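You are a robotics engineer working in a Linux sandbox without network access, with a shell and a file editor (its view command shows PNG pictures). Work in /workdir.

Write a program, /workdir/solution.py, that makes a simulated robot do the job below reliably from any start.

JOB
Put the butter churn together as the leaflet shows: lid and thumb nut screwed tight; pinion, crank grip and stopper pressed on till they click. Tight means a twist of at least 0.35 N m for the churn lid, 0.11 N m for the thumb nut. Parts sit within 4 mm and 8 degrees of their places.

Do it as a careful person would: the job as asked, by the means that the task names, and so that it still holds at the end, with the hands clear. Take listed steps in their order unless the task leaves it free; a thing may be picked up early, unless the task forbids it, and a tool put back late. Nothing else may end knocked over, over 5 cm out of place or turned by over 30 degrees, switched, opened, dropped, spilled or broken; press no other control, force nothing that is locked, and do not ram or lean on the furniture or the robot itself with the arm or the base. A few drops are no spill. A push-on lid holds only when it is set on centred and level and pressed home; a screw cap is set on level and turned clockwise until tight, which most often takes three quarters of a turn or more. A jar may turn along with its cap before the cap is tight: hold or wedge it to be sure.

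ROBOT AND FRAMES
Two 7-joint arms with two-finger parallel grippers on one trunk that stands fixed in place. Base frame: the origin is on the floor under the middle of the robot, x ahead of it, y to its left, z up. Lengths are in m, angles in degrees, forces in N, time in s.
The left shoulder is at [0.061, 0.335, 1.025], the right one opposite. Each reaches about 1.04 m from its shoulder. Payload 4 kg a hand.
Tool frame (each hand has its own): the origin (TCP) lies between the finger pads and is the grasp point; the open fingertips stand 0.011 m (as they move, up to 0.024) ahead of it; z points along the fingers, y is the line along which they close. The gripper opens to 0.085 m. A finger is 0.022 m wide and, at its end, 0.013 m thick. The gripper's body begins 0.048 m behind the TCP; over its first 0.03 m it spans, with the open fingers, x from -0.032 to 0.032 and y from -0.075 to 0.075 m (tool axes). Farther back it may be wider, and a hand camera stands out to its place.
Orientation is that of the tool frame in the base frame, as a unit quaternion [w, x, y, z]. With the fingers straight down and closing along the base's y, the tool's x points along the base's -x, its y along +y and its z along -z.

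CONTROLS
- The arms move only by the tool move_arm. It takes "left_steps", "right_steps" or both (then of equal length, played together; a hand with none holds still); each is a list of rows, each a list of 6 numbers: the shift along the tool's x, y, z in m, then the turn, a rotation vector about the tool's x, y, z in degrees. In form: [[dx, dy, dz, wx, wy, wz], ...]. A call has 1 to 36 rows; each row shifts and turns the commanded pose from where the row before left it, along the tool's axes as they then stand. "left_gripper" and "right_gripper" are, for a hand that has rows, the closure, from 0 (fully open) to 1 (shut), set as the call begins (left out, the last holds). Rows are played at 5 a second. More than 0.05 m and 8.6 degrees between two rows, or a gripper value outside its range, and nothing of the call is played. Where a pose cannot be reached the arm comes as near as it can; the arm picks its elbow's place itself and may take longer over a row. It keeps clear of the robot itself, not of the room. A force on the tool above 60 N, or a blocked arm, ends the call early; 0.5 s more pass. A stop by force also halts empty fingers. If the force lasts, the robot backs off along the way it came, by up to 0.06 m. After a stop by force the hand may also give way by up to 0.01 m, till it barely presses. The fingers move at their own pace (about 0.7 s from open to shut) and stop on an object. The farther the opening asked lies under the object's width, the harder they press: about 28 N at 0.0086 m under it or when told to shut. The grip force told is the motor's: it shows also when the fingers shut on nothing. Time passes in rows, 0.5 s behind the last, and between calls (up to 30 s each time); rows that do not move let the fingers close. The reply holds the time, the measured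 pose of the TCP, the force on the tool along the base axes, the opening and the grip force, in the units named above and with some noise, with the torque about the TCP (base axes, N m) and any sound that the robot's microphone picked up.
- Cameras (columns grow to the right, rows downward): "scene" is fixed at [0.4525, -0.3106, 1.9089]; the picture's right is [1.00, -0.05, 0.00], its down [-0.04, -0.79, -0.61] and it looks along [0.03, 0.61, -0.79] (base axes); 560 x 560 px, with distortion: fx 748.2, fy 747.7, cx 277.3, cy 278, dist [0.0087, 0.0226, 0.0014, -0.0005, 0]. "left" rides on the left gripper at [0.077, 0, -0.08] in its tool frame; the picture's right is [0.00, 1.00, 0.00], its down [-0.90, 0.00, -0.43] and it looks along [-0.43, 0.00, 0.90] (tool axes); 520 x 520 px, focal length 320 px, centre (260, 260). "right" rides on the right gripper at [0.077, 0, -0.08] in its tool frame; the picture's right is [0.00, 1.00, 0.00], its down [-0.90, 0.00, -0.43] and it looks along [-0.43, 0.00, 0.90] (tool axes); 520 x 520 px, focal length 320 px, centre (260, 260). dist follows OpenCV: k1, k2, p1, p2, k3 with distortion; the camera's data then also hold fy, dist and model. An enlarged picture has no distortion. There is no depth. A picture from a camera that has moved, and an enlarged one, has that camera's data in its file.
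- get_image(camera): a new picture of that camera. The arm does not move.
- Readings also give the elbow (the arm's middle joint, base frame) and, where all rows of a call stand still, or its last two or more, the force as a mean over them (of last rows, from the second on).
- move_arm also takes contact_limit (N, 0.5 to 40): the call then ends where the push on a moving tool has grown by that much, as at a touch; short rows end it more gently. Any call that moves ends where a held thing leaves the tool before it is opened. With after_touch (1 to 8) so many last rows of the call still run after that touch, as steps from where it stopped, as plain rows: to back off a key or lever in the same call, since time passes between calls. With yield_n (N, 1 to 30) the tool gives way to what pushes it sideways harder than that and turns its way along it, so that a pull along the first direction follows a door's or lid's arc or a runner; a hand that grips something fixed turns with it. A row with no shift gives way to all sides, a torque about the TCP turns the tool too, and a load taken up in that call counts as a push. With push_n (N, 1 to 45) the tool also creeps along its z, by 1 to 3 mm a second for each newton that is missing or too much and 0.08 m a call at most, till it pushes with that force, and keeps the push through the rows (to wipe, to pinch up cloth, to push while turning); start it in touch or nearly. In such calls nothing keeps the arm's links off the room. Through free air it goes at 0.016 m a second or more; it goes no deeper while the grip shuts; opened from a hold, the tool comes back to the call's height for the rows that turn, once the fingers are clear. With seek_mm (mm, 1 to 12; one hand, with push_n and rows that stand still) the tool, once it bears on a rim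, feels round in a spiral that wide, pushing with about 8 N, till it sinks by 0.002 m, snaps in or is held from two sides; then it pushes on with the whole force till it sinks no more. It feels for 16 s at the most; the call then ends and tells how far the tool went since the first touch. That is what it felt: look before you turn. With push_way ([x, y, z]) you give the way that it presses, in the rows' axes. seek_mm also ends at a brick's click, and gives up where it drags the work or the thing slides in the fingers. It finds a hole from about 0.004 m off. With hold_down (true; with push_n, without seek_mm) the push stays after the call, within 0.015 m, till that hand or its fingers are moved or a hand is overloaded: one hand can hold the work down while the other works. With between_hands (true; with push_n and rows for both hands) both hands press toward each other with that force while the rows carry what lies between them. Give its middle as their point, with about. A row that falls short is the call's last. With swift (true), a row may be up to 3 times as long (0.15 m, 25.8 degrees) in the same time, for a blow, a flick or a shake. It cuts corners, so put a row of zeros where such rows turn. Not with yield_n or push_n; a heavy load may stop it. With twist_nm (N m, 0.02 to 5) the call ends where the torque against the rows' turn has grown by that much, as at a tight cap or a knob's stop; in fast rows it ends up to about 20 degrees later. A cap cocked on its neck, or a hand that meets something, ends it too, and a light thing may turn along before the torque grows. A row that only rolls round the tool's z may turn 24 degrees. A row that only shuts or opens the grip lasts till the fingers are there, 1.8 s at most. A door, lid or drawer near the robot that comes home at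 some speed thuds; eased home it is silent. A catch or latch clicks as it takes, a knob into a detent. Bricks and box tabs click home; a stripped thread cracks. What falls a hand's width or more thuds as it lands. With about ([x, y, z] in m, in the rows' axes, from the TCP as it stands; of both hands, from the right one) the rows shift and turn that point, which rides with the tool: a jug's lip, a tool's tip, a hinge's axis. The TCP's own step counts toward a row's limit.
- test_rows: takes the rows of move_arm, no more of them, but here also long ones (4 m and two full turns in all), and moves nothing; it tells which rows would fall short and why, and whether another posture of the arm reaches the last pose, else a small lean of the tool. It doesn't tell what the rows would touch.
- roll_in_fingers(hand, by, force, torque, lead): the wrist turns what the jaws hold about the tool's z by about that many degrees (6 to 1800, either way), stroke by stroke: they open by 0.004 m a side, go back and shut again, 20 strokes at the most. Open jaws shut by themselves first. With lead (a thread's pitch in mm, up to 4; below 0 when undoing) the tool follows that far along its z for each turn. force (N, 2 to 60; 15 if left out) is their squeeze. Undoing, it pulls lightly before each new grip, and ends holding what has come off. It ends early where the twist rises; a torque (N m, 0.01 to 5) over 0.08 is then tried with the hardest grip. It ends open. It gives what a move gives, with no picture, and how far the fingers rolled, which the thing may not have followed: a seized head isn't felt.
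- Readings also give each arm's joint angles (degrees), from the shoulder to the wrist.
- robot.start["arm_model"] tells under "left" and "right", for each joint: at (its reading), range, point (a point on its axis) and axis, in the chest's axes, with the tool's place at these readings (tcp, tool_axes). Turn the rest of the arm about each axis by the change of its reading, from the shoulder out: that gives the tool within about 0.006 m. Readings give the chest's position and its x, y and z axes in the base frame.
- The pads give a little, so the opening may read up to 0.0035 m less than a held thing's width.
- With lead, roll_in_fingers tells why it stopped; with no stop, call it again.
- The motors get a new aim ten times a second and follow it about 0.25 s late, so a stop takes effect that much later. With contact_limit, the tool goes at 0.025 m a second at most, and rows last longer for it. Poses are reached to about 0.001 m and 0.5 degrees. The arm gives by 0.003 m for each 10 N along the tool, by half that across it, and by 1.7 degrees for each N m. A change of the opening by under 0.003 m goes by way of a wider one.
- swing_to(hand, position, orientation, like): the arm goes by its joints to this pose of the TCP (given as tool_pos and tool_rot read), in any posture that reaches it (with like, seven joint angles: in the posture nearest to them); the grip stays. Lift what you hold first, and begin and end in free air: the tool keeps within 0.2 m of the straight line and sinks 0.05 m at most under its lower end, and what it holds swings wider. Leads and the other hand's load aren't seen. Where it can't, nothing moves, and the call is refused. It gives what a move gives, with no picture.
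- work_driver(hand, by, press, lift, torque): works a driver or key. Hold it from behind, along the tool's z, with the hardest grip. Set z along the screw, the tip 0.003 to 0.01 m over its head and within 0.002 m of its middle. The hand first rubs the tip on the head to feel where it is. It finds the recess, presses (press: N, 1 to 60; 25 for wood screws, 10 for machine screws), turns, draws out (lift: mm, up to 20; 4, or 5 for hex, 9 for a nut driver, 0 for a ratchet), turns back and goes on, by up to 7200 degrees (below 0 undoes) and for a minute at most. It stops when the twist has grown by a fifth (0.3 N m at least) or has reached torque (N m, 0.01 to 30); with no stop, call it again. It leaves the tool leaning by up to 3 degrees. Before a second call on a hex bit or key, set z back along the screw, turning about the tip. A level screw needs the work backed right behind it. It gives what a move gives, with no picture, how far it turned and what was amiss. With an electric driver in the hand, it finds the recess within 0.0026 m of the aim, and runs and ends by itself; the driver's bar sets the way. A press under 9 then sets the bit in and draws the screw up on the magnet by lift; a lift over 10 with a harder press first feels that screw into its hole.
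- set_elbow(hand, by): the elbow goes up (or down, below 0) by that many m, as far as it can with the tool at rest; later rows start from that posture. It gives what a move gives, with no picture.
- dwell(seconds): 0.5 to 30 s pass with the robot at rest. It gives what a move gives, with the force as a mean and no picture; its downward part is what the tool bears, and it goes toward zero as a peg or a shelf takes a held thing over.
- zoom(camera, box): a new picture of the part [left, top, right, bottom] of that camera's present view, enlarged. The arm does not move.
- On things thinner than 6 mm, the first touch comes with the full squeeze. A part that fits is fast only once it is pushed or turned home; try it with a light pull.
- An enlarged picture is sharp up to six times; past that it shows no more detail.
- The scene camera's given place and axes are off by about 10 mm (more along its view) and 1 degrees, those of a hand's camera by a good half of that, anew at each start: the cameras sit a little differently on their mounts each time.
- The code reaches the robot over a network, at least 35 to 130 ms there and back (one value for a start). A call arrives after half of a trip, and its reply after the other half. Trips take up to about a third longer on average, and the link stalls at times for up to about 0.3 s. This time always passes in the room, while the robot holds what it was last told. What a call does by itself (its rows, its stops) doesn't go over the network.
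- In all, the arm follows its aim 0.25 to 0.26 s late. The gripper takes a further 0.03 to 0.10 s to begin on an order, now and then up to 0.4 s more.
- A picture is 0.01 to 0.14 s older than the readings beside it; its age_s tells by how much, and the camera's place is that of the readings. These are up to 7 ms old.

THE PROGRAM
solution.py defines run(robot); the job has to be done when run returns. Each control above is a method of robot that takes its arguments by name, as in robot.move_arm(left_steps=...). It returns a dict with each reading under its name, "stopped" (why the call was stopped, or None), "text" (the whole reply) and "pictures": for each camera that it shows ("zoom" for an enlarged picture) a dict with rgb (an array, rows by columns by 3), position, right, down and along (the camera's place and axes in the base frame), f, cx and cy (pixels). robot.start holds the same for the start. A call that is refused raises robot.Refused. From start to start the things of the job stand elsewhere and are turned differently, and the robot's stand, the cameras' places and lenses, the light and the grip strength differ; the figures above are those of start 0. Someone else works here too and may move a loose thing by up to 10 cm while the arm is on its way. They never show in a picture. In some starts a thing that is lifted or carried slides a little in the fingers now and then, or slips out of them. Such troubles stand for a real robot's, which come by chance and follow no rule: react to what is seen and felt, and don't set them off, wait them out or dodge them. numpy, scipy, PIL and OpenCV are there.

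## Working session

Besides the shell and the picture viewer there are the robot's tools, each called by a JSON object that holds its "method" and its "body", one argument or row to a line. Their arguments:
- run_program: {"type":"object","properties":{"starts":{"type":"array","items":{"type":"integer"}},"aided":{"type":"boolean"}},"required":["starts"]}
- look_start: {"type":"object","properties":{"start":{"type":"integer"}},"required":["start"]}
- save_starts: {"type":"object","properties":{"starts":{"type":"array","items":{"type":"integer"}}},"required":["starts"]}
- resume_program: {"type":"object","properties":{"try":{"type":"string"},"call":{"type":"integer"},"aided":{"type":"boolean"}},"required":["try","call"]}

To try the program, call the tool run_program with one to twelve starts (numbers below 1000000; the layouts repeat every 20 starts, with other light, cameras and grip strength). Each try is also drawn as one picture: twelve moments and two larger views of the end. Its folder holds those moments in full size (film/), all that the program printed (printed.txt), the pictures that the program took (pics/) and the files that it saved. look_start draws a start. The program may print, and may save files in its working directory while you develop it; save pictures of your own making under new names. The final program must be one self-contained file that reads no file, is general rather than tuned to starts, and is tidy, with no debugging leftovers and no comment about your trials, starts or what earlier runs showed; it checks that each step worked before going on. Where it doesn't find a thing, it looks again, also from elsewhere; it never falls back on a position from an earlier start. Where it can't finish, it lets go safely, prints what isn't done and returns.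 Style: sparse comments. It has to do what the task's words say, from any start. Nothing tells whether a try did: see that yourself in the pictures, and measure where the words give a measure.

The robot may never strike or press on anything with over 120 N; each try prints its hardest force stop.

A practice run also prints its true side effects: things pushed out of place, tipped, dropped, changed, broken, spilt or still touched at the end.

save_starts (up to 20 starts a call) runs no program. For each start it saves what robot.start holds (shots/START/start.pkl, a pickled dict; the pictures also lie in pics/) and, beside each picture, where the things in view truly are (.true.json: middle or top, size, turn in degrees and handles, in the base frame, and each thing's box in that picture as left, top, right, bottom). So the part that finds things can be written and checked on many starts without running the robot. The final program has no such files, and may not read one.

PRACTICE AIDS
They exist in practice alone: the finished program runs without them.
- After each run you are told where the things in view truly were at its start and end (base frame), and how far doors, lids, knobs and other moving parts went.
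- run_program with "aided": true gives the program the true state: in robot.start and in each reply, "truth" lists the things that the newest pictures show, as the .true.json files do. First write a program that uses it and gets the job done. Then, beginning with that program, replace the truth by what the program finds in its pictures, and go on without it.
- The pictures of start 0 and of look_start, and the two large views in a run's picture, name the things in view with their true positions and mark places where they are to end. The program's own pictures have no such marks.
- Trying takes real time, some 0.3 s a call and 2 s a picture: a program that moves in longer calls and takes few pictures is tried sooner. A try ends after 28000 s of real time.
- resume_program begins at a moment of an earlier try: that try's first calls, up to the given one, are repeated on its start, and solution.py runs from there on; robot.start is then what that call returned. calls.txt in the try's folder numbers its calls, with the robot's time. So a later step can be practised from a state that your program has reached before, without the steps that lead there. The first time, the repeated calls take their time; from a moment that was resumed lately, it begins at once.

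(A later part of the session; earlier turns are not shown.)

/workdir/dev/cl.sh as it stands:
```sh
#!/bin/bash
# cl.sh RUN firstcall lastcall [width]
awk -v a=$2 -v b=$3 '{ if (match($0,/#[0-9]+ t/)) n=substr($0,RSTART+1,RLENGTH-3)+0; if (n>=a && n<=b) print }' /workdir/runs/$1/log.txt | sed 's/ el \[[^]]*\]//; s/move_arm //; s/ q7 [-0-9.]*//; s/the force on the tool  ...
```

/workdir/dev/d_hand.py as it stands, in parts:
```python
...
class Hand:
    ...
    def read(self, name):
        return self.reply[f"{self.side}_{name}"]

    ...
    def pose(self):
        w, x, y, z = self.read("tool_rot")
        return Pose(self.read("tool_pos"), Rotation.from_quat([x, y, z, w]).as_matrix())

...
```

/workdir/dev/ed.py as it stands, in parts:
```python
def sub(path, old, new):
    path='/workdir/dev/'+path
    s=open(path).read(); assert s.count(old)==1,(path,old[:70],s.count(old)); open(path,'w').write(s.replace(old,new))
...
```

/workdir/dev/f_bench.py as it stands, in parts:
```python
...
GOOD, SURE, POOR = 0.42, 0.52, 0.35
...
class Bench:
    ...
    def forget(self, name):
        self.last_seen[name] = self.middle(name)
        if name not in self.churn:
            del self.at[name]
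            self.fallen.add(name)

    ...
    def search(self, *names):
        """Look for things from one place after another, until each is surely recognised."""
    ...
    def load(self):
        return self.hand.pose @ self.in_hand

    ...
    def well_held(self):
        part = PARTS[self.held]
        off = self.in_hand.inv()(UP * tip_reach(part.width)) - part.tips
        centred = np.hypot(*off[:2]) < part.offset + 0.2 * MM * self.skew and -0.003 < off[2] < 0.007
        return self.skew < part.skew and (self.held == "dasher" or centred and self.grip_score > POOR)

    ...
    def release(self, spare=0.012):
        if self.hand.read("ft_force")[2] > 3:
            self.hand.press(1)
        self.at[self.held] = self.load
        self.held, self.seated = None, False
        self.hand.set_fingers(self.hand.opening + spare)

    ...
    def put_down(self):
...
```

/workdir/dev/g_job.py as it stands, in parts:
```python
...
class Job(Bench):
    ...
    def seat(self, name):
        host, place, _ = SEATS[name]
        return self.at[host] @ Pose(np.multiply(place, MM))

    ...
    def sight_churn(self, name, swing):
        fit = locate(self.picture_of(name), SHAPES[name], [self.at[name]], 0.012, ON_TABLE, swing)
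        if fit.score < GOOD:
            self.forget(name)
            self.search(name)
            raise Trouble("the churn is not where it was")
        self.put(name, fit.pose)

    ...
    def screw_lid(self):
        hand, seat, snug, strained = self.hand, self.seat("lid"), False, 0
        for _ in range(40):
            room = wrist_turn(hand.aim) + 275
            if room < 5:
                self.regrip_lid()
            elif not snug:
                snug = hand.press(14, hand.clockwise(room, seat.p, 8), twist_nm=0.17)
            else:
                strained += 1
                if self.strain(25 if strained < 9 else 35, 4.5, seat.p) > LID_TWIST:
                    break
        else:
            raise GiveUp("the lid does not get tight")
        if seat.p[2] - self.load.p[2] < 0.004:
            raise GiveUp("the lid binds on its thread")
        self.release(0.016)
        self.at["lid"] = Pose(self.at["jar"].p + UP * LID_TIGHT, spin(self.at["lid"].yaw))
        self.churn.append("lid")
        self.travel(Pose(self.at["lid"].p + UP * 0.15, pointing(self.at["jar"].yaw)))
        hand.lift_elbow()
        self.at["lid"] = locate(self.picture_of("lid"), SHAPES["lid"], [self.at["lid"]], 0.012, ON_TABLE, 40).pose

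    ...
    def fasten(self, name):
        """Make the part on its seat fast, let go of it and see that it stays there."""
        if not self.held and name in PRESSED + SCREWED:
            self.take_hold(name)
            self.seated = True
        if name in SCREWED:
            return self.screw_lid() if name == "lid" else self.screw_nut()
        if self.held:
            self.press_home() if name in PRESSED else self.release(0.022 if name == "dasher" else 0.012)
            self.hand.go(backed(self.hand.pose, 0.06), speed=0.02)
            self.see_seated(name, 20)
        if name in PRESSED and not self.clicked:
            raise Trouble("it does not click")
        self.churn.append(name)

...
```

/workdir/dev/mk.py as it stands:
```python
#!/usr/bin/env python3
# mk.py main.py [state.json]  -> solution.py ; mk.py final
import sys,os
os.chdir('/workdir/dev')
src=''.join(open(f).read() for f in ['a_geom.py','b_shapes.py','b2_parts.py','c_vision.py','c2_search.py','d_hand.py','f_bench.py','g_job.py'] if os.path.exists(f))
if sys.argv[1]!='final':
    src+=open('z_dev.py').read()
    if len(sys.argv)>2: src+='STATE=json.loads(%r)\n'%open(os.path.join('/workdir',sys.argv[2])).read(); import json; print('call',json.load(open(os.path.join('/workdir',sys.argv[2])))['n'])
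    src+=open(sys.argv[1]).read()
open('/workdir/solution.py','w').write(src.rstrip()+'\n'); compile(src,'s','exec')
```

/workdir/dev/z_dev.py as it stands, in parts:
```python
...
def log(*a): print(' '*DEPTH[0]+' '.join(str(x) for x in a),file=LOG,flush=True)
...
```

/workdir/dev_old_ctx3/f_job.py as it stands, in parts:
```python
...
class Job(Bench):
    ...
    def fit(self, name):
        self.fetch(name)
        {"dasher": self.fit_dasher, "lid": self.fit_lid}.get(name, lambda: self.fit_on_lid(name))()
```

```bash
cd /workdir && dev/cl.sh 034_start57 96 118 200; ls runs/034_start57 runs/034_start57/pics | head -30; cat dev/ov.py
```

```text
 #98 t106.1 {5} (596.6,494.5,1038.3 yaw -28.0 tilt 0.3) F [0.3, 0.0, -1.2] Tz -0.01 w 0.0076
 grip dasher s=0.60 skew 0.1 (-0.1,-0.4,-153.0 yaw -3.1 tilt 0.1) True
 #100 t111.7 {24, cl: 6} (596.1,494.5,931.0 yaw -28.0 tilt 0.3) F [-0.3, 0.2, -1.2] Tz 0.0 w 0.0076
 > slide_on (596.6,493.5,746.7 yaw -31.1 tilt 0.0) (596.6,493.5,770.7 yaw -31.1 tilt 0.0)
  #101 t114.2 {9, cl: 6} (597.2,493.5,900.3 yaw -28.0 tilt 0.3) F [-0.9, 0.2, 2.6] Tz -0.02 w 0.0076
  #102 t115.8 {5, push_n: 7.0} (597.1,493.4,900.3 yaw -28.0 tilt 0.5) F [-1.0, -0.7, 6.2] Tz 0.02 w 0.0076
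 < slide_on True 
> fasten dasher
 #103 t117.5 {5, push_n: 1.0} (596.5,493.0,900.3 yaw -28.0 tilt 0.5) F [-0.3, -0.6, 0.1] Tz 0.04 w 0.0076
 #104 t118.5 {1, gripper: 0.652} (596.4,494.0,900.4 yaw -28.0 tilt 0.3) F [0.4, -0.1, 0.4] Tz 0.03 w 0.0297
 #105 t120.3 {6} (596.7,495.2,959.8 yaw -28.0 tilt 0.2) F [-0.5, 1.2, -0.1] Tz 0.01 w 0.0297
 locate dasher Fit(598.2,492.6,746.6 yaw -31.6 tilt 0.3) s=0.64
 TRUTH churn jar [0.579, 0.514, 0.802] -51.0 tilt 0 [0.74, 0.865]
 TRUTH churn dasher [0.595, 0.493, 0.828] 58.0 tilt 0 [0.747, 0.909]
> pick lid
 #107 t128.6 {36, gripper: 0.388} (682.2,381.7,844.9 yaw 144.1 tilt 0.1) F [0.2, 0.0, 0.5] Tz 0.03 w 0.0518
 #108 t129.9 {3, gripper: 0.388} (681.9,381.7,844.4 yaw 144.3 tilt 0.2) F [1.2, 0.1, -0.5] Tz -0.03 w 0.0518
 locate lid Fit(682.5,381.6,740.9 yaw -35.9 tilt 0.1) s=0.64
 locate lid Fit(682.3,381.8,740.2 yaw -35.8 tilt 0.0) s=0.63
 AT lid (682.3,381.8,740.2 yaw -35.8 tilt 0.0) mid [0.6823 0.3818 0.7827]
 TRUTH churn lid [0.682, 0.381, 0.782] -36.0 tilt 0 [0.74, 0.825]
 #110 t133.1 {3, cl: 6} (682.2,381.3,824.5 yaw 144.3 tilt 0.2) F [0.3, 0.7, -1.2] Tz -0.01 w 0.0518
 #111 t135.9 {11, cl: 6} (682.2,382.4,784.3 yaw 144.3 tilt 0.2) F [0.3, 0.2, -1.0] Tz -0.04 w 0.0518
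 #112 t137.2 {1, gripper: 1.0} (682.4,382.3,784.6 yaw 144.3 tilt 0.2) F [-0.5, -0.7, 1.3] Tz 0.03 w 0.0299
 #113 t138.8 {5} (681.8,381.9,814.8 yaw 144.3 tilt 0.2) F [0.0, 0.9, -1.3] Tz 0.02 w 0.0299
 grip lid s=0.64 skew 0.4 (-0.5,-0.6,-44.3 yaw 179.9 tilt 0.4) True
> set_on lid
 #115 t143.1 {17} (555.4,557.5,977.7 yaw 123.1 tilt 0.3) F [0.2, -0.1, -2.3] Tz -0.02 w 0.0299
 locate jar Fit(596.9,493.7,740.2 yaw -51.3 tilt 0.0) s=0.39
 > search jar
  #117 t151.4 {36} (613.0,496.1,1005.5 yaw -16.2 tilt 0.3) F [-0.9, -0.3, -2.1] Tz 0.0 w 0.0299
  #118 t153.0 {5} (616.3,493.1,1052.0 yaw -3.6 tilt 0.1) F [0.4, 0.1, -2.3] Tz -0.02 w 0.0299
runs/034_start57:
calls.txt
film
film.png
log.txt
pics
printed.txt
snap.pkl
solution.py
state_cal.json

runs/034_start57/pics:
000_left.json
000_left.png
000_right.json
000_right.png
000_scene.json
000_scene.png
003_zoom.json
003_zoom.png
004_zoom.json
004_zoom.png
005_zoom.json
005_zoom.png
007_zoom.json
007_zoom.png
008_zoom.json
008_zoom.png
009_zoom.json
009_zoom.png
#!/usr/bin/env python3
# ov.py run [first last | n,n,n] -> v/a.png overlays of last fits per picture
import sys,pickle,cv2,glob,numpy as np
run=glob.glob('/workdir/runs/'+sys.argv[1]+'*')[0]; S=pickle.load(open(run+'/snap.pkl','rb'))
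files=sorted(glob.glob(run+'/pics/*_zoom.png'),key=lambda f:int(f.split('/')[-1].split('_')[0]))
ns=[int(l.split()[0]) for l in open(run+'/calls.txt') if l.split()[-1]=='zoom']
F=dict(zip(ns[::-1],files[::-1])); ns=sorted(F)
if len(sys.argv)>3: ns=[n for n in ns if int(sys.argv[2])<=n<=int(sys.argv[3])]
elif len(sys.argv)>2: ns=[int(x) for x in sys.argv[2].split(',')]
ims=[]
for n in ns:
    im=cv2.imread(F[n]); last={}
    for s in S:
        if s['n']==n and (s['name'] not in last or s['score']>last[s['name']]['score']-0.05): last[s['name']]=s
    for s in last.values():
        for U in s['U']:
            for u in U: cv2.circle(im,(int(round(float(u[0]))),int(round(float(u[1])))),1,(0,255,0),-1)
    cv2.putText(im,f'{n} '+' '.join(f"{k} {s['score']:.2f}" for k,s in last.items()),(5,22),0,0.7,(0,255,255),2)
    ims.append(im)
c=min(len(ims),3 if len(ims)<=6 else 4); sz=520 if len(ims)<=3 else 440 if len(ims)<=6 else 360
ims=[cv2.resize(i,(sz,sz),interpolation=cv2.INTER_AREA) for i in ims]
while len(ims)%c: ims.append(ims[0]*0)
cv2.imwrite('/workdir/v/a.png',np.vstack([np.hstack(ims[i:i+c]) for i in range(0,len(ims),c)]))
```

```bash
cd /workdir && dev/ov.py 034_start57 116,128,121; grep -h "locate jar" runs/03[34]*/log.txt | sed 's/.*s=//' | sort | tr '\n' ' '
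```

```text
0.08 0.09 0.09 0.10 0.10 0.10 0.10 0.10 0.11 0.11 0.11 0.11 0.11 0.12 0.13 0.13 0.13 0.13 0.14 0.14 0.14 0.14 0.15 0.15 0.15 0.15 0.16 0.16 0.16 0.16 0.17 0.17 0.17 0.17 0.17 0.18 0.19 0.19 0.19 0.19 0.19 0.19 0.20 0.20 0.20 0.20 0.20 0.20 0.21 0.21 0.21 0.21 0.21 0.22 0.22 0.22 0.22 0.22 0.23 0.23 0.23 0.23 0.23 0.23 0.24 0.24 0.24 0.24 0.24 0.25 0.25 0.25 0.25 0.25 0.25 0.26 0.26 0.26 0.26 0.27 0.28 0.28 0.29 0.29 0.29 0.29 0.32 0.33 0.33 0.34 0.39 0.40 0.42 0.42 0.42 0.47 0.47 0.50 0.51 0.51 0.52 0.52 0.53 0.53 0.54 0.54 0.55 0.55 0.56 0.60 0.60 0.60 0.61 0.61 0.61 0.61 0.61 0.62 0.62 0.62 0.62 0.62 0.63 0.63 0.63 0.63 0.63 0.64 0.64 0.64 0.65 0.65 0.65 0.66 0.66 0.66 0.67 0.67 0.67 0.68 0.68 0.68 0.69 0.69 0.69 0.70 0.70 0.71 0.72 0.72 0.73 0.76 0.78 
```

View /workdir/v/a.png

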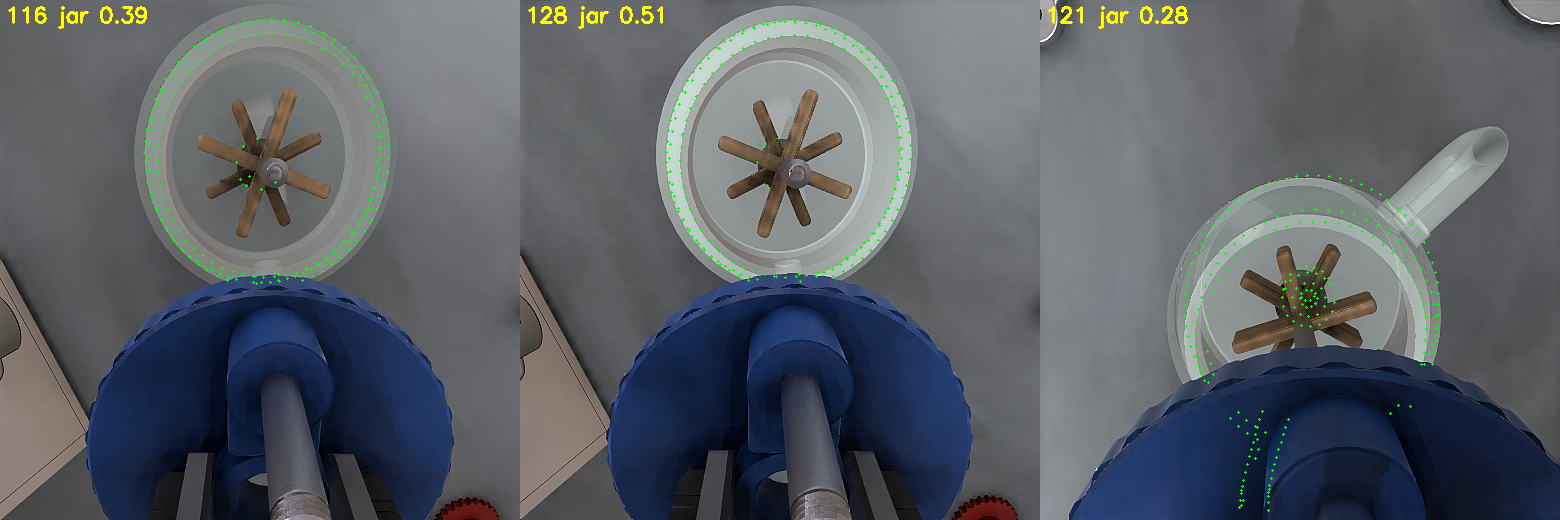

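```bash
cd /workdir && for f in runs/02[5-9]*/log.txt runs/03*/log.txt; do grep -A3 "^> set_on lid" $f | grep "locate jar" | sed 's/.*s=//' ; done | sort | tr '\n' ' '; echo; echo lid sightings; for f in runs/02[5-9]*/log.txt runs/03[34]*/log.txt; do grep "locate lid" $f | grep ',85[0-9]\.[0-9] yaw' | sed 's/.*s=//' ; done | sort | uniq -c | awk '{printf "%s:%s ",$2,$1}'; echo; echo grips; python3 - <<'E'
import re,glob,collections,numpy as np
D=collections.defaultdict(list)
for f in glob.glob('/workdir/runs/02[5-9]*/log.txt')+glob.glob('/workdir/runs/03[34]*/log.txt'):
    for m in re.finditer(r'grip (\w+) s=(\S+) skew (\S+) \((\S+),(\S+),(\S+) yaw',open(f).read()):
        if float(m[3])<2: D[m[1]].append((float(m[2]),float(m[6])))
for k,v in D.items():
    v=np.array(v); print(k,len(v),'score',np.percentile(v[:,0],[0,5,50]),'z',np.percentile(v[:,1],[0,5,50,95,100]))
E
```

```text
0.39 0.47 0.47 0.51 0.51 0.52 0.52 0.53 0.53 0.53 0.54 0.54 0.54 0.55 0.55 0.55 0.55 0.56 0.57 0.57 0.57 0.57 0.58 0.59 0.60 0.61 0.61 0.61 0.62 0.63 0.63 0.63 0.64 0.64 0.65 0.68 0.70 
lid sightings
0.52:1 0.53:1 0.54:3 0.55:5 0.56:12 0.57:10 0.58:17 0.59:27 0.60:24 0.61:31 0.62:24 0.63:27 0.64:20 0.65:10 0.66:16 0.67:30 0.68:13 0.69:10 0.70:8 0.71:10 0.72:2 0.73:5 0.74:4 0.75:1 0.77:1 
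grips
stopper 99 score [0.68 0.72 0.78] z [-39.6  -38.51 -36.4  -34.3  -33.8 ]
grip 60 score [0.57   0.5995 0.64  ] z [-48.6   -48.125 -47.3   -46.195 -45.5  ]
nut 112 score [0.76 0.78 0.85] z [-35.6  -34.6  -33.65 -32.6  -31.3 ]
gear 106 score [0.76 0.8  0.85] z [-37.9   -37.275 -36.    -34.5   -34.   ]
pinion 103 score [0.57 0.77 0.81] z [-37.2  -36.08 -34.   -32.31 -32.1 ]
bush 96 score [0.75   0.7975 0.85  ] z [-38.    -37.9   -36.7   -34.775 -33.8  ]
lid 112 score [0.53 0.57 0.62] z [-46.    -45.5   -44.3   -42.175 -40.7  ]
dasher 101 score [0.54 0.56 0.6 ] z [-156.2 -155.9 -154.3 -152.9 -151.7]
crank 93 score [0.56 0.59 0.65] z [-28.7 -27.4 -26.2 -25.1 -24.9]
```

```bash
cd /workdir && python3 - <<'E'
exec(open('/workdir/dev/ed.py').read())
sub('f_bench.py',"and -0.003 < off[2] < 0.007","and -0.0045 < off[2] < 0.007")
sub('g_job.py',"""        if fit.score < GOOD:
            self.forget(name)
            self.search(name)""","""        if fit.score < (0.3 if np.linalg.norm(fit.pose.p - self.at[name].p) < 0.003 else GOOD):
            self.forget(name)
            self.search(name)""")
sub('g_job.py',"if seat.p[2] - self.load.p[2] < 0.004:","if seat.p[2] - self.load.p[2] < 0.001:")
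sub('g_job.py',"""                if self.held:
                    self.put_down()
                return""","""                if self.held:
                    self.release(0.016) if self.seated else self.put_down()
                return""")
E
cat dev/ed.py; python3 dev/mk.py e0.py; rm -rf runs/03*/pics
```

```text
def sub(path, old, new):
    path='/workdir/dev/'+path
    s=open(path).read(); assert s.count(old)==1,(path,old[:70],s.count(old)); open(path,'w').write(s.replace(old,new))
def between(path, a, b, new):
    path='/workdir/dev/'+path
    s=open(path).read(); i=s.index(a); j=s.index(b,i) if b else len(s); open(path,'w').write(s[:i]+new+s[j:])
```

{"method": "run_program", "body": {
  "starts": [64,65,66,67,68,69,70],
  "aided": true
}}

```text
start 64: the program ran to its end; ended at 752 s after 372 calls; force stops 0; side effects: none; picture: runs/035_start64/film.png
truly, at the start (base frame, m): churn jar middle [0.562, 0.542, 0.802], turned -17.0 degrees; churn dasher middle [0.425, 0.644, 0.829], turned 74.0 degrees; shaft bush middle [0.358, 0.429, 0.75], turned 74.0 degrees; drive gear middle [0.299, 0.68, 0.752], turned 55.0 degrees; churn crank middle [0.561, 0.274, 0.756], turned 3.0 degrees; churn lid middle [0.681, 0.406, 0.782], turned -34.0 degrees; pinion gear middle [0.429, 0.482, 0.75], turned 82.0 degrees; thumb nut middle [0.734, 0.306, 0.751], turned 8.0 degrees; crank grip middle [0.66, 0.157, 0.762], turned 79.0 degrees; stopper middle [0.327, 0.612, 0.754], turned 32.0 degrees; dasher block middle [0.425, 0.644, 0.754], turned 74.0 degrees
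truly, at the end (base frame, m): churn jar middle [0.571, 0.549, 0.802], turned -25.0 degrees; churn dasher middle [0.596, 0.538, 0.828], turned 45.0 degrees; shaft bush middle [0.596, 0.538, 0.883], turned 86.0 degrees; drive gear middle [0.627, 0.522, 0.906], turned 9.0 degrees; churn crank middle [0.655, 0.508, 0.934], turned -27.0 degrees; churn lid middle [0.595, 0.538, 0.896], turned -26.0 degrees; pinion gear middle [0.596, 0.538, 0.904], turned 76.0 degrees; thumb nut middle [0.628, 0.522, 0.942], turned -106.0 degrees; crank grip middle [0.682, 0.494, 0.951], turned 145.0 degrees; stopper middle [0.565, 0.552, 0.885], turned -3.0 degrees; dasher block middle [0.425, 0.644, 0.754], turned 74.0 degrees
The churn is put together.
crank@231:L it left the fingers; crank@243:L the fingers are empty; crank@244:L it left the fingers; grip@334:T it does not go on; grip@344:T out of reach

start 65: the program ran to its end; ended at 700 s after 360 calls; force stops 0; side effects: none; picture: runs/035_start65/film.png
truly, at the start (base frame, m): churn jar middle [0.577, 0.522, 0.802], turned -26.0 degrees; churn dasher middle [0.409, 0.611, 0.829], turned 72.0 degrees; shaft bush middle [0.459, 0.426, 0.75], turned 28.0 degrees; drive gear middle [0.305, 0.648, 0.752], turned 33.0 degrees; churn crank middle [0.539, 0.301, 0.756], turned -50.0 degrees; churn lid middle [0.683, 0.368, 0.782], turned -27.0 degrees; pinion gear middle [0.349, 0.521, 0.75], turned 49.0 degrees; thumb nut middle [0.61, 0.241, 0.751], turned 29.0 degrees; crank grip middle [0.82, 0.335, 0.762], turned 49.0 degrees; stopper middle [0.328, 0.719, 0.754], turned 75.0 degrees; dasher block middle [0.409, 0.611, 0.754], turned 72.0 degrees; churn leaflet middle [0.697, 0.76, 0.873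], turned -47.0 degrees
truly, at the end (base frame, m): churn jar middle [0.6, 0.538, 0.802], turned -41.0 degrees; churn dasher middle [0.62, 0.52, 0.828], turned 40.0 degrees; shaft bush middle [0.62, 0.52, 0.883], turned 22.0 degrees; drive gear middle [0.649, 0.5, 0.906], turned 16.0 degrees; churn crank middle [0.672, 0.479, 0.934], turned -39.0 degrees; churn lid middle [0.62, 0.52, 0.896], turned -36.0 degrees; pinion gear middle [0.62, 0.52, 0.904], turned 96.0 degrees; thumb nut middle [0.649, 0.499, 0.942], turned -79.0 degrees; crank grip middle [0.696, 0.46, 0.951], turned -12.0 degrees; stopper middle [0.592, 0.54, 0.885], turned 21.0 degrees; dasher block middle [0.408, 0.611, 0.754], turned 72.0 degrees
The churn is put together.
pinion@148:L it left the fingers; gear@197:L it left the fingers; grip@318:T it does not go on; grip@325:T out of reach

start 66: the program ran to its end; ended at 588 s after 311 calls; force stops 0; side effects: none; picture: runs/035_start66/film.png
truly, at the start (base frame, m): churn jar middle [0.5, 0.509, 0.802], turned -45.0 degrees; churn dasher middle [0.527, 0.688, 0.829], turned 25.0 degrees; shaft bush middle [0.421, 0.4, 0.75], turned 36.0 degrees; drive gear middle [0.394, 0.639, 0.752], turned 78.0 degrees; churn crank middle [0.58, 0.294, 0.756], turned -39.0 degrees; churn lid middle [0.708, 0.418, 0.782], turned -22.0 degrees; pinion gear middle [0.326, 0.54, 0.75], turned 72.0 degrees; thumb nut middle [0.527, 0.251, 0.751], turned 47.0 degrees; crank grip middle [0.785, 0.32, 0.762], turned 28.0 degrees; stopper middle [0.337, 0.677, 0.754], turned 66.0 degrees; dasher block middle [0.527, 0.688, 0.754], turned 25.0 degrees
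truly, at the end (base frame, m): churn jar middle [0.505, 0.508, 0.802], turned -48.0 degrees; churn dasher middle [0.524, 0.488, 0.828], turned 2.0 degrees; shaft bush middle [0.524, 0.488, 0.883], turned 60.0 degrees; drive gear middle [0.549, 0.462, 0.906], turned 47.0 degrees; churn crank middle [0.569, 0.44, 0.934], turned -46.0 degrees; churn lid middle [0.523, 0.488, 0.896], turned -47.0 degrees; pinion gear middle [0.524, 0.488, 0.904], turned 16.0 degrees; thumb nut middle [0.548, 0.462, 0.942], turned -51.0 degrees; crank grip middle [0.591, 0.418, 0.951], turned 41.0 degrees; stopper middle [0.5, 0.513, 0.885], turned 9.0 degrees
The churn is put together.
bush@158:T it does not go on

start 67: the program ran to its end; ended at 572 s after 268 calls; force stops 0; side effects: none; picture: runs/035_start67/film.png
truly, at the start (base frame, m): churn jar middle [0.54, 0.548, 0.802], turned -22.0 degrees; churn dasher middle [0.459, 0.704, 0.829], turned 24.0 degrees; shaft bush middle [0.462, 0.422, 0.75], turned 14.0 degrees; drive gear middle [0.26, 0.608, 0.752], turned 49.0 degrees; churn crank middle [0.549, 0.286, 0.756], turned -43.0 degrees; churn lid middle [0.713, 0.402, 0.782], turned -20.0 degrees; pinion gear middle [0.298, 0.48, 0.75], turned 33.0 degrees; thumb nut middle [0.624, 0.327, 0.751], turned 79.0 degrees; crank grip middle [0.81, 0.301, 0.762], turned 76.0 degrees; stopper middle [0.358, 0.729, 0.754], turned 54.0 degrees; dasher block middle [0.459, 0.704, 0.754], turned 24.0 degrees
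truly, at the end (base frame, m): churn jar middle [0.546, 0.547, 0.802], turned -26.0 degrees; churn dasher middle [0.57, 0.535, 0.828], turned 0.0 degrees; shaft bush middle [0.57, 0.535, 0.883], turned 17.0 degrees; drive gear middle [0.602, 0.519, 0.906], turned -2.0 degrees; churn crank middle [0.628, 0.503, 0.934], turned -31.0 degrees; churn lid middle [0.57, 0.535, 0.896], turned -27.0 degrees; pinion gear middle [0.57, 0.535, 0.904], turned -2.0 degrees; thumb nut middle [0.602, 0.519, 0.942], turned -31.0 degrees; crank grip middle [0.654, 0.487, 0.951], turned 74.0 degrees; stopper middle [0.54, 0.55, 0.885], turned 17.0 degrees
The churn is put together.
gear@144:T it has slid in the fingers

start 68: the program ran to its end; ended at 639 s after 321 calls; force stops 0; side effects: none; picture: runs/035_start68/film.png
truly, at the start (base frame, m): churn jar middle [0.551, 0.511, 0.802], turned -21.0 degrees; churn dasher middle [0.444, 0.679, 0.829], turned 41.0 degrees; shaft bush middle [0.344, 0.449, 0.75], turned 15.0 degrees; drive gear middle [0.309, 0.644, 0.752], turned 23.0 degrees; churn crank middle [0.485, 0.312, 0.756], turned -21.0 degrees; churn lid middle [0.678, 0.367, 0.782], turned 3.0 degrees; pinion gear middle [0.404, 0.586, 0.75], turned 19.0 degrees; thumb nut middle [0.585, 0.275, 0.751], turned 50.0 degrees; crank grip middle [0.783, 0.302, 0.762], turned 41.0 degrees; stopper middle [0.334, 0.731, 0.754], turned 74.0 degrees; dasher block middle [0.444, 0.679, 0.754], turned 41.0 degrees; churn leaflet middle [0.666, 0.752, 0.873], turned -57.0 degrees
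truly, at the end (base frame, m): churn jar middle [0.56, 0.513, 0.802], turned -22.0 degrees; churn dasher middle [0.585, 0.503, 0.828], turned 18.0 degrees; shaft bush middle [0.585, 0.503, 0.883], turned -5.0 degrees; drive gear middle [0.618, 0.492, 0.906], turned -8.0 degrees; churn crank middle [0.648, 0.482, 0.934], turned -17.0 degrees; churn lid middle [0.585, 0.503, 0.896], turned -19.0 degrees; pinion gear middle [0.585, 0.503, 0.904], turned -29.0 degrees; thumb nut middle [0.619, 0.491, 0.942], turned -52.0 degrees; crank grip middle [0.677, 0.473, 0.951], turned 30.0 degrees; stopper middle [0.552, 0.513, 0.885], turned 37.0 degrees; dasher block middle [0.444, 0.679, 0.754], turned 41.0 degrees
The churn is put together.
grip@285:T it does not go on

start 69: the program ran to its end; ended at 738 s after 364 calls; force stops 0; side effects: none; picture: runs/035_start69/film.png
truly, at the start (base frame, m): churn jar middle [0.566, 0.522, 0.802], turned -57.0 degrees; churn dasher middle [0.426, 0.667, 0.829], turned 71.0 degrees; shaft bush middle [0.413, 0.554, 0.75], turned 51.0 degrees; drive gear middle [0.271, 0.625, 0.752], turned 43.0 degrees; churn crank middle [0.475, 0.358, 0.756], turned -34.0 degrees; churn lid middle [0.694, 0.343, 0.782], turned -5.0 degrees; pinion gear middle [0.416, 0.497, 0.75], turned 29.0 degrees; thumb nut middle [0.587, 0.222, 0.751], turned 35.0 degrees; crank grip middle [0.823, 0.304, 0.762], turned 22.0 degrees; stopper middle [0.39, 0.785, 0.754], turned 9.0 degrees; dasher block middle [0.426, 0.667, 0.754], turned 71.0 degrees
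truly, at the end (base frame, m): churn jar middle [0.586, 0.523, 0.802], turned -72.0 degrees; churn dasher middle [0.594, 0.497, 0.828], turned 38.0 degrees; shaft bush middle [0.594, 0.498, 0.883], turned -2.0 degrees; drive gear middle [0.607, 0.464, 0.906], turned -15.0 degrees; churn crank middle [0.617, 0.435, 0.934], turned -71.0 degrees; churn lid middle [0.594, 0.497, 0.896], turned -71.0 degrees; pinion gear middle [0.594, 0.497, 0.904], turned -55.0 degrees; thumb nut middle [0.606, 0.463, 0.942], turned -43.0 degrees; crank grip middle [0.627, 0.406, 0.951], turned 30.0 degrees; stopper middle [0.583, 0.53, 0.885], turned -71.0 degrees; dasher block middle [0.426, 0.668, 0.754], turned 71.0 degrees
The churn is put together.
bush@166:T it does not go on

start 70: the program ran to its end; ended at 609 s after 315 calls; force stops 0; side effects: none; picture: runs/035_start70/film.png
truly, at the start (base frame, m): churn jar middle [0.562, 0.515, 0.802], turned -22.0 degrees; churn dasher middle [0.382, 0.588, 0.829], turned 64.0 degrees; shaft bush middle [0.425, 0.47, 0.75], turned 60.0 degrees; drive gear middle [0.287, 0.715, 0.752], turned 40.0 degrees; churn crank middle [0.471, 0.373, 0.756], turned -35.0 degrees; churn lid middle [0.687, 0.361, 0.782], turned -20.0 degrees; pinion gear middle [0.312, 0.634, 0.75], turned 38.0 degrees; thumb nut middle [0.654, 0.244, 0.751], turned 68.0 degrees; crank grip middle [0.618, 0.206, 0.762], turned 23.0 degrees; stopper middle [0.479, 0.684, 0.754], turned 15.0 degrees; dasher block middle [0.382, 0.588, 0.754], turned 64.0 degrees; churn leaflet middle [0.679, 0.695, 0.873], turned -46.0 degrees
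truly, at the end (base frame, m): churn jar middle [0.565, 0.515, 0.802], turned -26.0 degrees; churn dasher middle [0.589, 0.504, 0.828], turned 35.0 degrees; shaft bush middle [0.589, 0.504, 0.883], turned 46.0 degrees; drive gear middle [0.621, 0.489, 0.906], turned -3.0 degrees; churn crank middle [0.649, 0.476, 0.934], turned -26.0 degrees; churn lid middle [0.589, 0.504, 0.896], turned -24.0 degrees; pinion gear middle [0.589, 0.504, 0.904], turned 12.0 degrees; thumb nut middle [0.621, 0.489, 0.942], turned 23.0 degrees; crank grip middle [0.676, 0.463, 0.951], turned 48.0 degrees; stopper middle [0.557, 0.517, 0.885], turned -9.0 degrees; dasher block middle [0.382, 0.588, 0.754], turned 64.0 degrees
The churn is put together.
```

```bash
cd /workdir && dev/cl.sh 035_start64 318 356 190; echo; dev/cl.sh 035_start68 272 298 190
```

```text
 #318 t647.9 {1, gripper: 1.0} (656.3,160.4,788.3 yaw -60.3 tilt 7.9) F [0.7, -0.3, 0.2] Tz 0.02 w 0.0258
 #319 t649.5 {5} (657.8,160.6,818.0 yaw -60.3 tilt 7.9) F [-0.6, 0.3, -0.3] Tz -0.01 w 0.0258
 grip grip s=0.61 skew 7.8 (-2.8,0.7,-48.4 yaw 60.5 tilt 7.8) True
> set_on grip
 #321 t655.2 {24} (621.8,525.7,1025.4 yaw -26.4 tilt 6.4) F [0.5, -0.8, 0.0] Tz 0.03 w 0.0258
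 locate lid Fit(589.1,540.1,852.3 yaw -23.2 tilt 0.0) s=0.60
 locate crank Fit(622.8,525.5,918.5 yaw -32.9 tilt 1.7) s=0.85
 grip grip s=0.64 skew 8.2 (-3.2,0.7,-48.1 yaw 60.5 tilt 8.2) True
 #325 t658.1 {6} (671.0,493.7,1030.7 yaw -33.2 tilt 6.3) F [0.3, -0.5, 0.1] Tz 0.01 w 0.0258
 grip grip s=0.64 skew 8.0 (-3.2,0.8,-48.1 yaw 60.5 tilt 8.0) True
 #327 t660.5 {8, cl: 6} (673.2,493.5,1002.6 yaw -33.2 tilt 6.3) F [0.3, 0.2, 0.1] Tz 0.01 w 0.0258
 > slide_on (673.5,492.7,928.8 yaw 27.2 tilt 1.7) (673.9,492.4,948.8 yaw 27.2 tilt 1.7)
  #328 t662.0 {9, cl: 6} (673.4,493.0,996.2 yaw -33.2 tilt 6.3) F [-0.1, 0.4, 2.7] Tz 0.02 w 0.0258 stopped in row 4 : TOUCH
  #329 t663.7 {5, push_n: 7.0} (673.1,493.0,995.3 yaw -33.4 tilt 6.8) F [0.0, 0.6, 6.2] Tz -0.03 w 0.0258
  #330 t680.5 {5, push_n: 8.0, seek_mm: 3} (674.5,493.2,994.0 yaw -34.1 tilt 6.7) F [-0.5, 0.7, 7.3] Tz 0.04 w 0.0254 the left tool went since the first touch: [0.0018, 0.0003, -0.0015]
  #331 t681.8 {7, cl: 6} (673.1,494.7,995.3 yaw -33.0 tilt 6.3) F [-1.0, 0.4, 3.6] Tz 0.03 w 0.0254 stopped in row 3 : TOUCH
  #332 t683.5 {5, push_n: 7.0} (673.1,494.7,994.6 yaw -32.7 tilt 6.6) F [0.1, 0.4, 6.8] Tz 0.01 w 0.0254
 < slide_on False 
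 #333 t685.3 {6} (673.0,493.1,1016.6 yaw -32.7 tilt 6.3) F [-0.3, 1.1, 0.5] Tz 0.04 w 0.0254
 #334 t686.3 {2} (673.0,493.1,1016.4 yaw -32.7 tilt 6.3) F [0.8, -0.9, -0.7] Tz 0.01 w 0.0254
! set_on Trouble('it does not go on')
> set_on grip
 #335 t688.9 {9} (626.2,538.2,1026.9 yaw -3.2 tilt 6.2) F [-0.1, 0.5, -0.7] Tz 0.03 w 0.0254
 locate lid Fit(594.2,539.0,852.3 yaw -24.4 tilt 0.0) s=0.70
 locate crank Fit(627.5,522.9,918.6 yaw -27.4 tilt 1.7) s=0.72
 grip grip s=0.64 skew 3.1 (3.0,0.8,-47.5 yaw 60.5 tilt 3.1) True
 #339 t695.8 {7} (682.5,494.4,1029.4 yaw 2.2 tilt 3.9) F [-1.0, 1.4, -0.4] Tz 0.0 w 0.0254
 grip grip s=0.62 skew 3.1 (3.0,0.8,-47.5 yaw 60.5 tilt 3.1) True
 #341 t698.2 {8, cl: 6} (681.8,494.0,1003.4 yaw 2.2 tilt 4.6) F [0.3, -0.1, -0.3] Tz 0.0 w 0.0254
 > slide_on (681.1,495.1,928.8 yaw 62.6 tilt 1.7) (681.6,494.9,948.8 yaw 62.6 tilt 1.7)
  #342 t700.7 {9, cl: 6} (681.3,494.2,976.4 yaw 2.2 tilt 4.7) F [0.9, -0.2, 2.3] Tz -0.04 w 0.0254 heard: snap
 < slide_on True 
> fasten grip
 #343 t701.7 {1, gripper: 0.56} (681.4,494.3,974.2 yaw 2.2 tilt 4.6) F [0.3, 0.5, 0.3] Tz 0.0 w 0.0371
 #344 t703.8 {5} (683.1,493.6,1026.0 yaw 2.3 tilt 4.2) F [0.0, -0.2, 0.1] Tz 0.05 w 0.0371 left hand out of reach, approached as far as the arm can: row 4 (row 4: joint 4, 6 at its end (1 is
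 TRUTH churn jar [0.571, 0.549, 0.802] -25.0 tilt 0 [0.74, 0.865]
 TRUTH churn crank [0.655, 0.508, 0.934] -27.0 tilt 2 [0.916, 0.951]
 TRUTH crank grip [0.683, 0.494, 0.951] 146.0 tilt 2 [0.928, 0.973]
! fasten Trouble('out of reach')
> fasten grip
 #345 t707.3 {13, gripper: 0.435} (676.5,502.7,1037.0 yaw -49.9 tilt 6.1) F [-0.2, 0.3, 0.4] Tz -0.02 w 0.048
 locate grip Fit(680.9,496.1,928.6 yaw 63.0 tilt 2.5) s=0.66
 AT grip (680.9,496.1,928.6 yaw 63.0 tilt 2.5) mid [0.6818 0.4958 0.9506]
 TRUTH crank grip [0.683, 0.494, 0.951] 146.0 tilt 2 [0.928, 0.973]
 #347 t709.4 {3, cl: 6} (678.0,501.6,1017.1 yaw -50.0 tilt 5.8) F [-0.4, -0.1, -0.4] Tz 0.01 w 0.048
 #348 t712.2 {11, cl: 6} (680.1,498.4,978.0 yaw -49.9 tilt 5.6) F [0.2, 0.1, -0.5] Tz 0.01 w 0.048
 #349 t713.5 {1, gripper: 1.0} (680.2,498.4,978.1 yaw -49.9 tilt 5.6) F [-0.2, 0.0, 0.6] Tz -0.03 w 0.0258
 #350 t714.5 {1, gripper: 0.555} (680.2,498.4,978.2 yaw -49.9 tilt 5.6) F [-0.1, 0.3, 0.4] Tz 0.02 w 0.0385
 #351 t716.3 {6} (677.4,503.7,1038.6 yaw -49.9 tilt 5.6) F [-0.1, 0.0, 1.1] Tz 0.04 w 0.0385
 locate grip Fit(681.1,496.3,928.6 yaw 62.3 tilt 2.0) s=0.66
 TRUTH churn jar [0.571, 0.549, 0.802] -25.0 tilt 0 [0.74, 0.865]
 TRUTH churn crank [0.655, 0.508, 0.934] -27.0 tilt 2 [0.916, 0.951]
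 TRUTH crank grip [0.683, 0.495, 0.951] 146.0 tilt 2 [0.928, 0.973]
> pick stopper
 #353 t721.6 {21, gripper: 0.494} (325.8,613.8,836.2 yaw 10.0 tilt 0.0) F [-0.6, -0.2, -0.2] Tz -0.02 w 0.0438
 locate stopper Fit(326.0,613.2,739.5 yaw -0.1 tilt 0.4) s=0.76
 locate stopper Fit(326.3,613.2,739.3 yaw 0.1 tilt 0.0) s=0.76
 AT stopper (326.3,613.2,739.3 yaw 0.1 tilt 0.0) mid [0.3264 0.6132 0.7533]
 TRUTH stopper [0.327, 0.612, 0.754] 32.0 tilt 0 [0.74, 0.768]
 #355 t723.6 {3, cl: 6} (324.9,612.9,816.1 yaw 10.0 tilt 0.0) F [0.5, -0.2, -0.4] Tz 0.02 w 0.0438
 #356 t726.4 {11, cl: 6} (326.6,612.5,775.6 yaw 10.0 tilt 0.0) F [0.3, -0.5, -0.5] Tz -0.02 w 0.0433

 #272 t554.8 {18} (610.6,490.1,1027.2 yaw -27.9 tilt 6.9) F [-0.2, 0.0, 0.0] Tz -0.03 w 0.0258
 locate lid Fit(579.0,505.1,853.1 yaw -17.4 tilt 0.0) s=0.56
 locate crank Fit(613.8,493.4,919.3 yaw -27.6 tilt 1.6) s=0.87
 grip grip s=0.63 skew 8.5 (-3.9,-0.1,-47.6 yaw 40.3 tilt 8.5) True
 #276 t557.3 {6} (667.4,466.1,1032.6 yaw -37.9 tilt 7.0) F [0.4, -0.2, -0.8] Tz 0.03 w 0.0258
 grip grip s=0.61 skew 8.1 (-3.9,-0.2,-47.2 yaw 40.3 tilt 8.1) True
 #278 t559.6 {8, cl: 6} (666.3,466.0,1003.3 yaw -37.9 tilt 6.5) F [0.2, 1.1, -0.1] Tz 0.01 w 0.0258
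 > slide_on (667.3,465.4,929.6 yaw 2.4 tilt 1.6) (667.8,465.1,949.6 yaw 2.4 tilt 1.6)
  #279 t561.0 {9, cl: 6} (667.9,465.6,996.9 yaw -37.9 tilt 6.6) F [0.7, -0.6, 0.4] Tz 0.01 w 0.0258 stopped in row 4 : TOUCH
  #280 t562.6 {5, push_n: 7.0} (667.2,466.1,996.1 yaw -37.6 tilt 6.8) F [0.8, 0.3, 6.2] Tz -0.04 w 0.0258
  #281 t579.4 {5, push_n: 8.0, seek_mm: 3} (667.6,467.3,995.1 yaw -36.9 tilt 6.7) F [-0.3, -1.0, 7.5] Tz 0.05 w 0.0258 the left tool went since the first touch: [0.0002, 0.001, -0.0011]
  #282 t580.7 {8, cl: 6} (667.5,468.4,995.6 yaw -37.4 tilt 6.4) F [-0.6, -0.4, 3.9] Tz 0.0 w 0.0258 stopped in row 4 : TOUCH
  #283 t582.2 {5, push_n: 7.0} (667.4,468.9,995.1 yaw -37.3 tilt 6.6) F [-1.1, -0.8, 6.8] Tz -0.01 w 0.0258
 < slide_on False 
 #284 t584.0 {6} (666.1,469.5,1018.5 yaw -37.3 tilt 6.6) F [-0.3, 0.2, -0.3] Tz 0.01 w 0.0258
 #285 t585.0 {2} (666.2,469.5,1018.1 yaw -37.3 tilt 6.6) F [-0.7, 0.4, 0.2] Tz -0.03 w 0.0258
! set_on Trouble('it does not go on')
> set_on grip
 #286 t587.2 {8} (599.4,473.7,1025.5 yaw -57.5 tilt 6.6) F [0.6, 0.0, 0.6] Tz -0.02 w 0.0258
 #287 t588.2 {2} (599.5,473.8,1025.6 yaw -57.5 tilt 6.6) F [0.6, -0.2, 0.0] Tz 0.0 w 0.0258
 locate lid Fit(583.9,502.8,853.1 yaw -18.9 tilt 0.0) s=0.66
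 locate crank Fit(619.3,493.1,919.1 yaw -18.3 tilt 1.5) s=0.55
 grip grip s=0.57 skew 4.7 (-1.6,0.3,-47.3 yaw 40.2 tilt 4.7) True
 #291 t591.1 {7} (676.3,475.2,1032.0 yaw -48.3 tilt 3.9) F [-0.6, 0.2, 0.2] Tz -0.02 w 0.0258
 grip grip s=0.63 skew 3.5 (-1.1,0.4,-47.1 yaw 40.1 tilt 3.5) True
 #293 t593.4 {8, cl: 6} (676.2,475.6,1002.2 yaw -48.3 tilt 3.1) F [0.1, 1.0, -0.4] Tz 0.01 w 0.0258
 > slide_on (676.5,474.1,929.5 yaw -8.3 tilt 1.5) (677.0,474.0,949.5 yaw -8.3 tilt 1.5)
  #294 t595.8 {9, cl: 6} (676.8,476.0,976.3 yaw -48.3 tilt 2.7) F [-1.2, 0.3, 3.9] Tz 0.01 w 0.0258 heard: snap
 < slide_on True 
> fasten grip
 #295 t597.4 {5, push_n: 1.0} (677.0,476.5,976.6 yaw -48.3 tilt 2.9) F [-1.5, -1.2, 0.3] Tz 0.06 w 0.0258
 #296 t598.4 {1, gripper: 0.555} (677.9,476.0,976.7 yaw -48.3 tilt 2.9) F [0.9, -0.4, -0.2] Tz 0.0 w 0.0383
 #297 t600.1 {6} (679.0,479.7,1037.5 yaw -48.3 tilt 2.9) F [-0.8, 0.1, 0.8] Tz -0.04 w 0.0383
 locate grip Fit(677.2,476.2,929.3 yaw -8.5 tilt 1.7) s=0.66
 TRUTH churn jar [0.56, 0.511, 0.802] -21.0 tilt 0 [0.74, 0.865]
 TRUTH churn crank [0.648, 0.482, 0.934] -15.0 tilt 2 [0.916, 0.951]
 TRUTH crank grip [0.678, 0.474, 0.951] 31.0 tilt 2 [0.928, 0.973]
> pick stopper
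```

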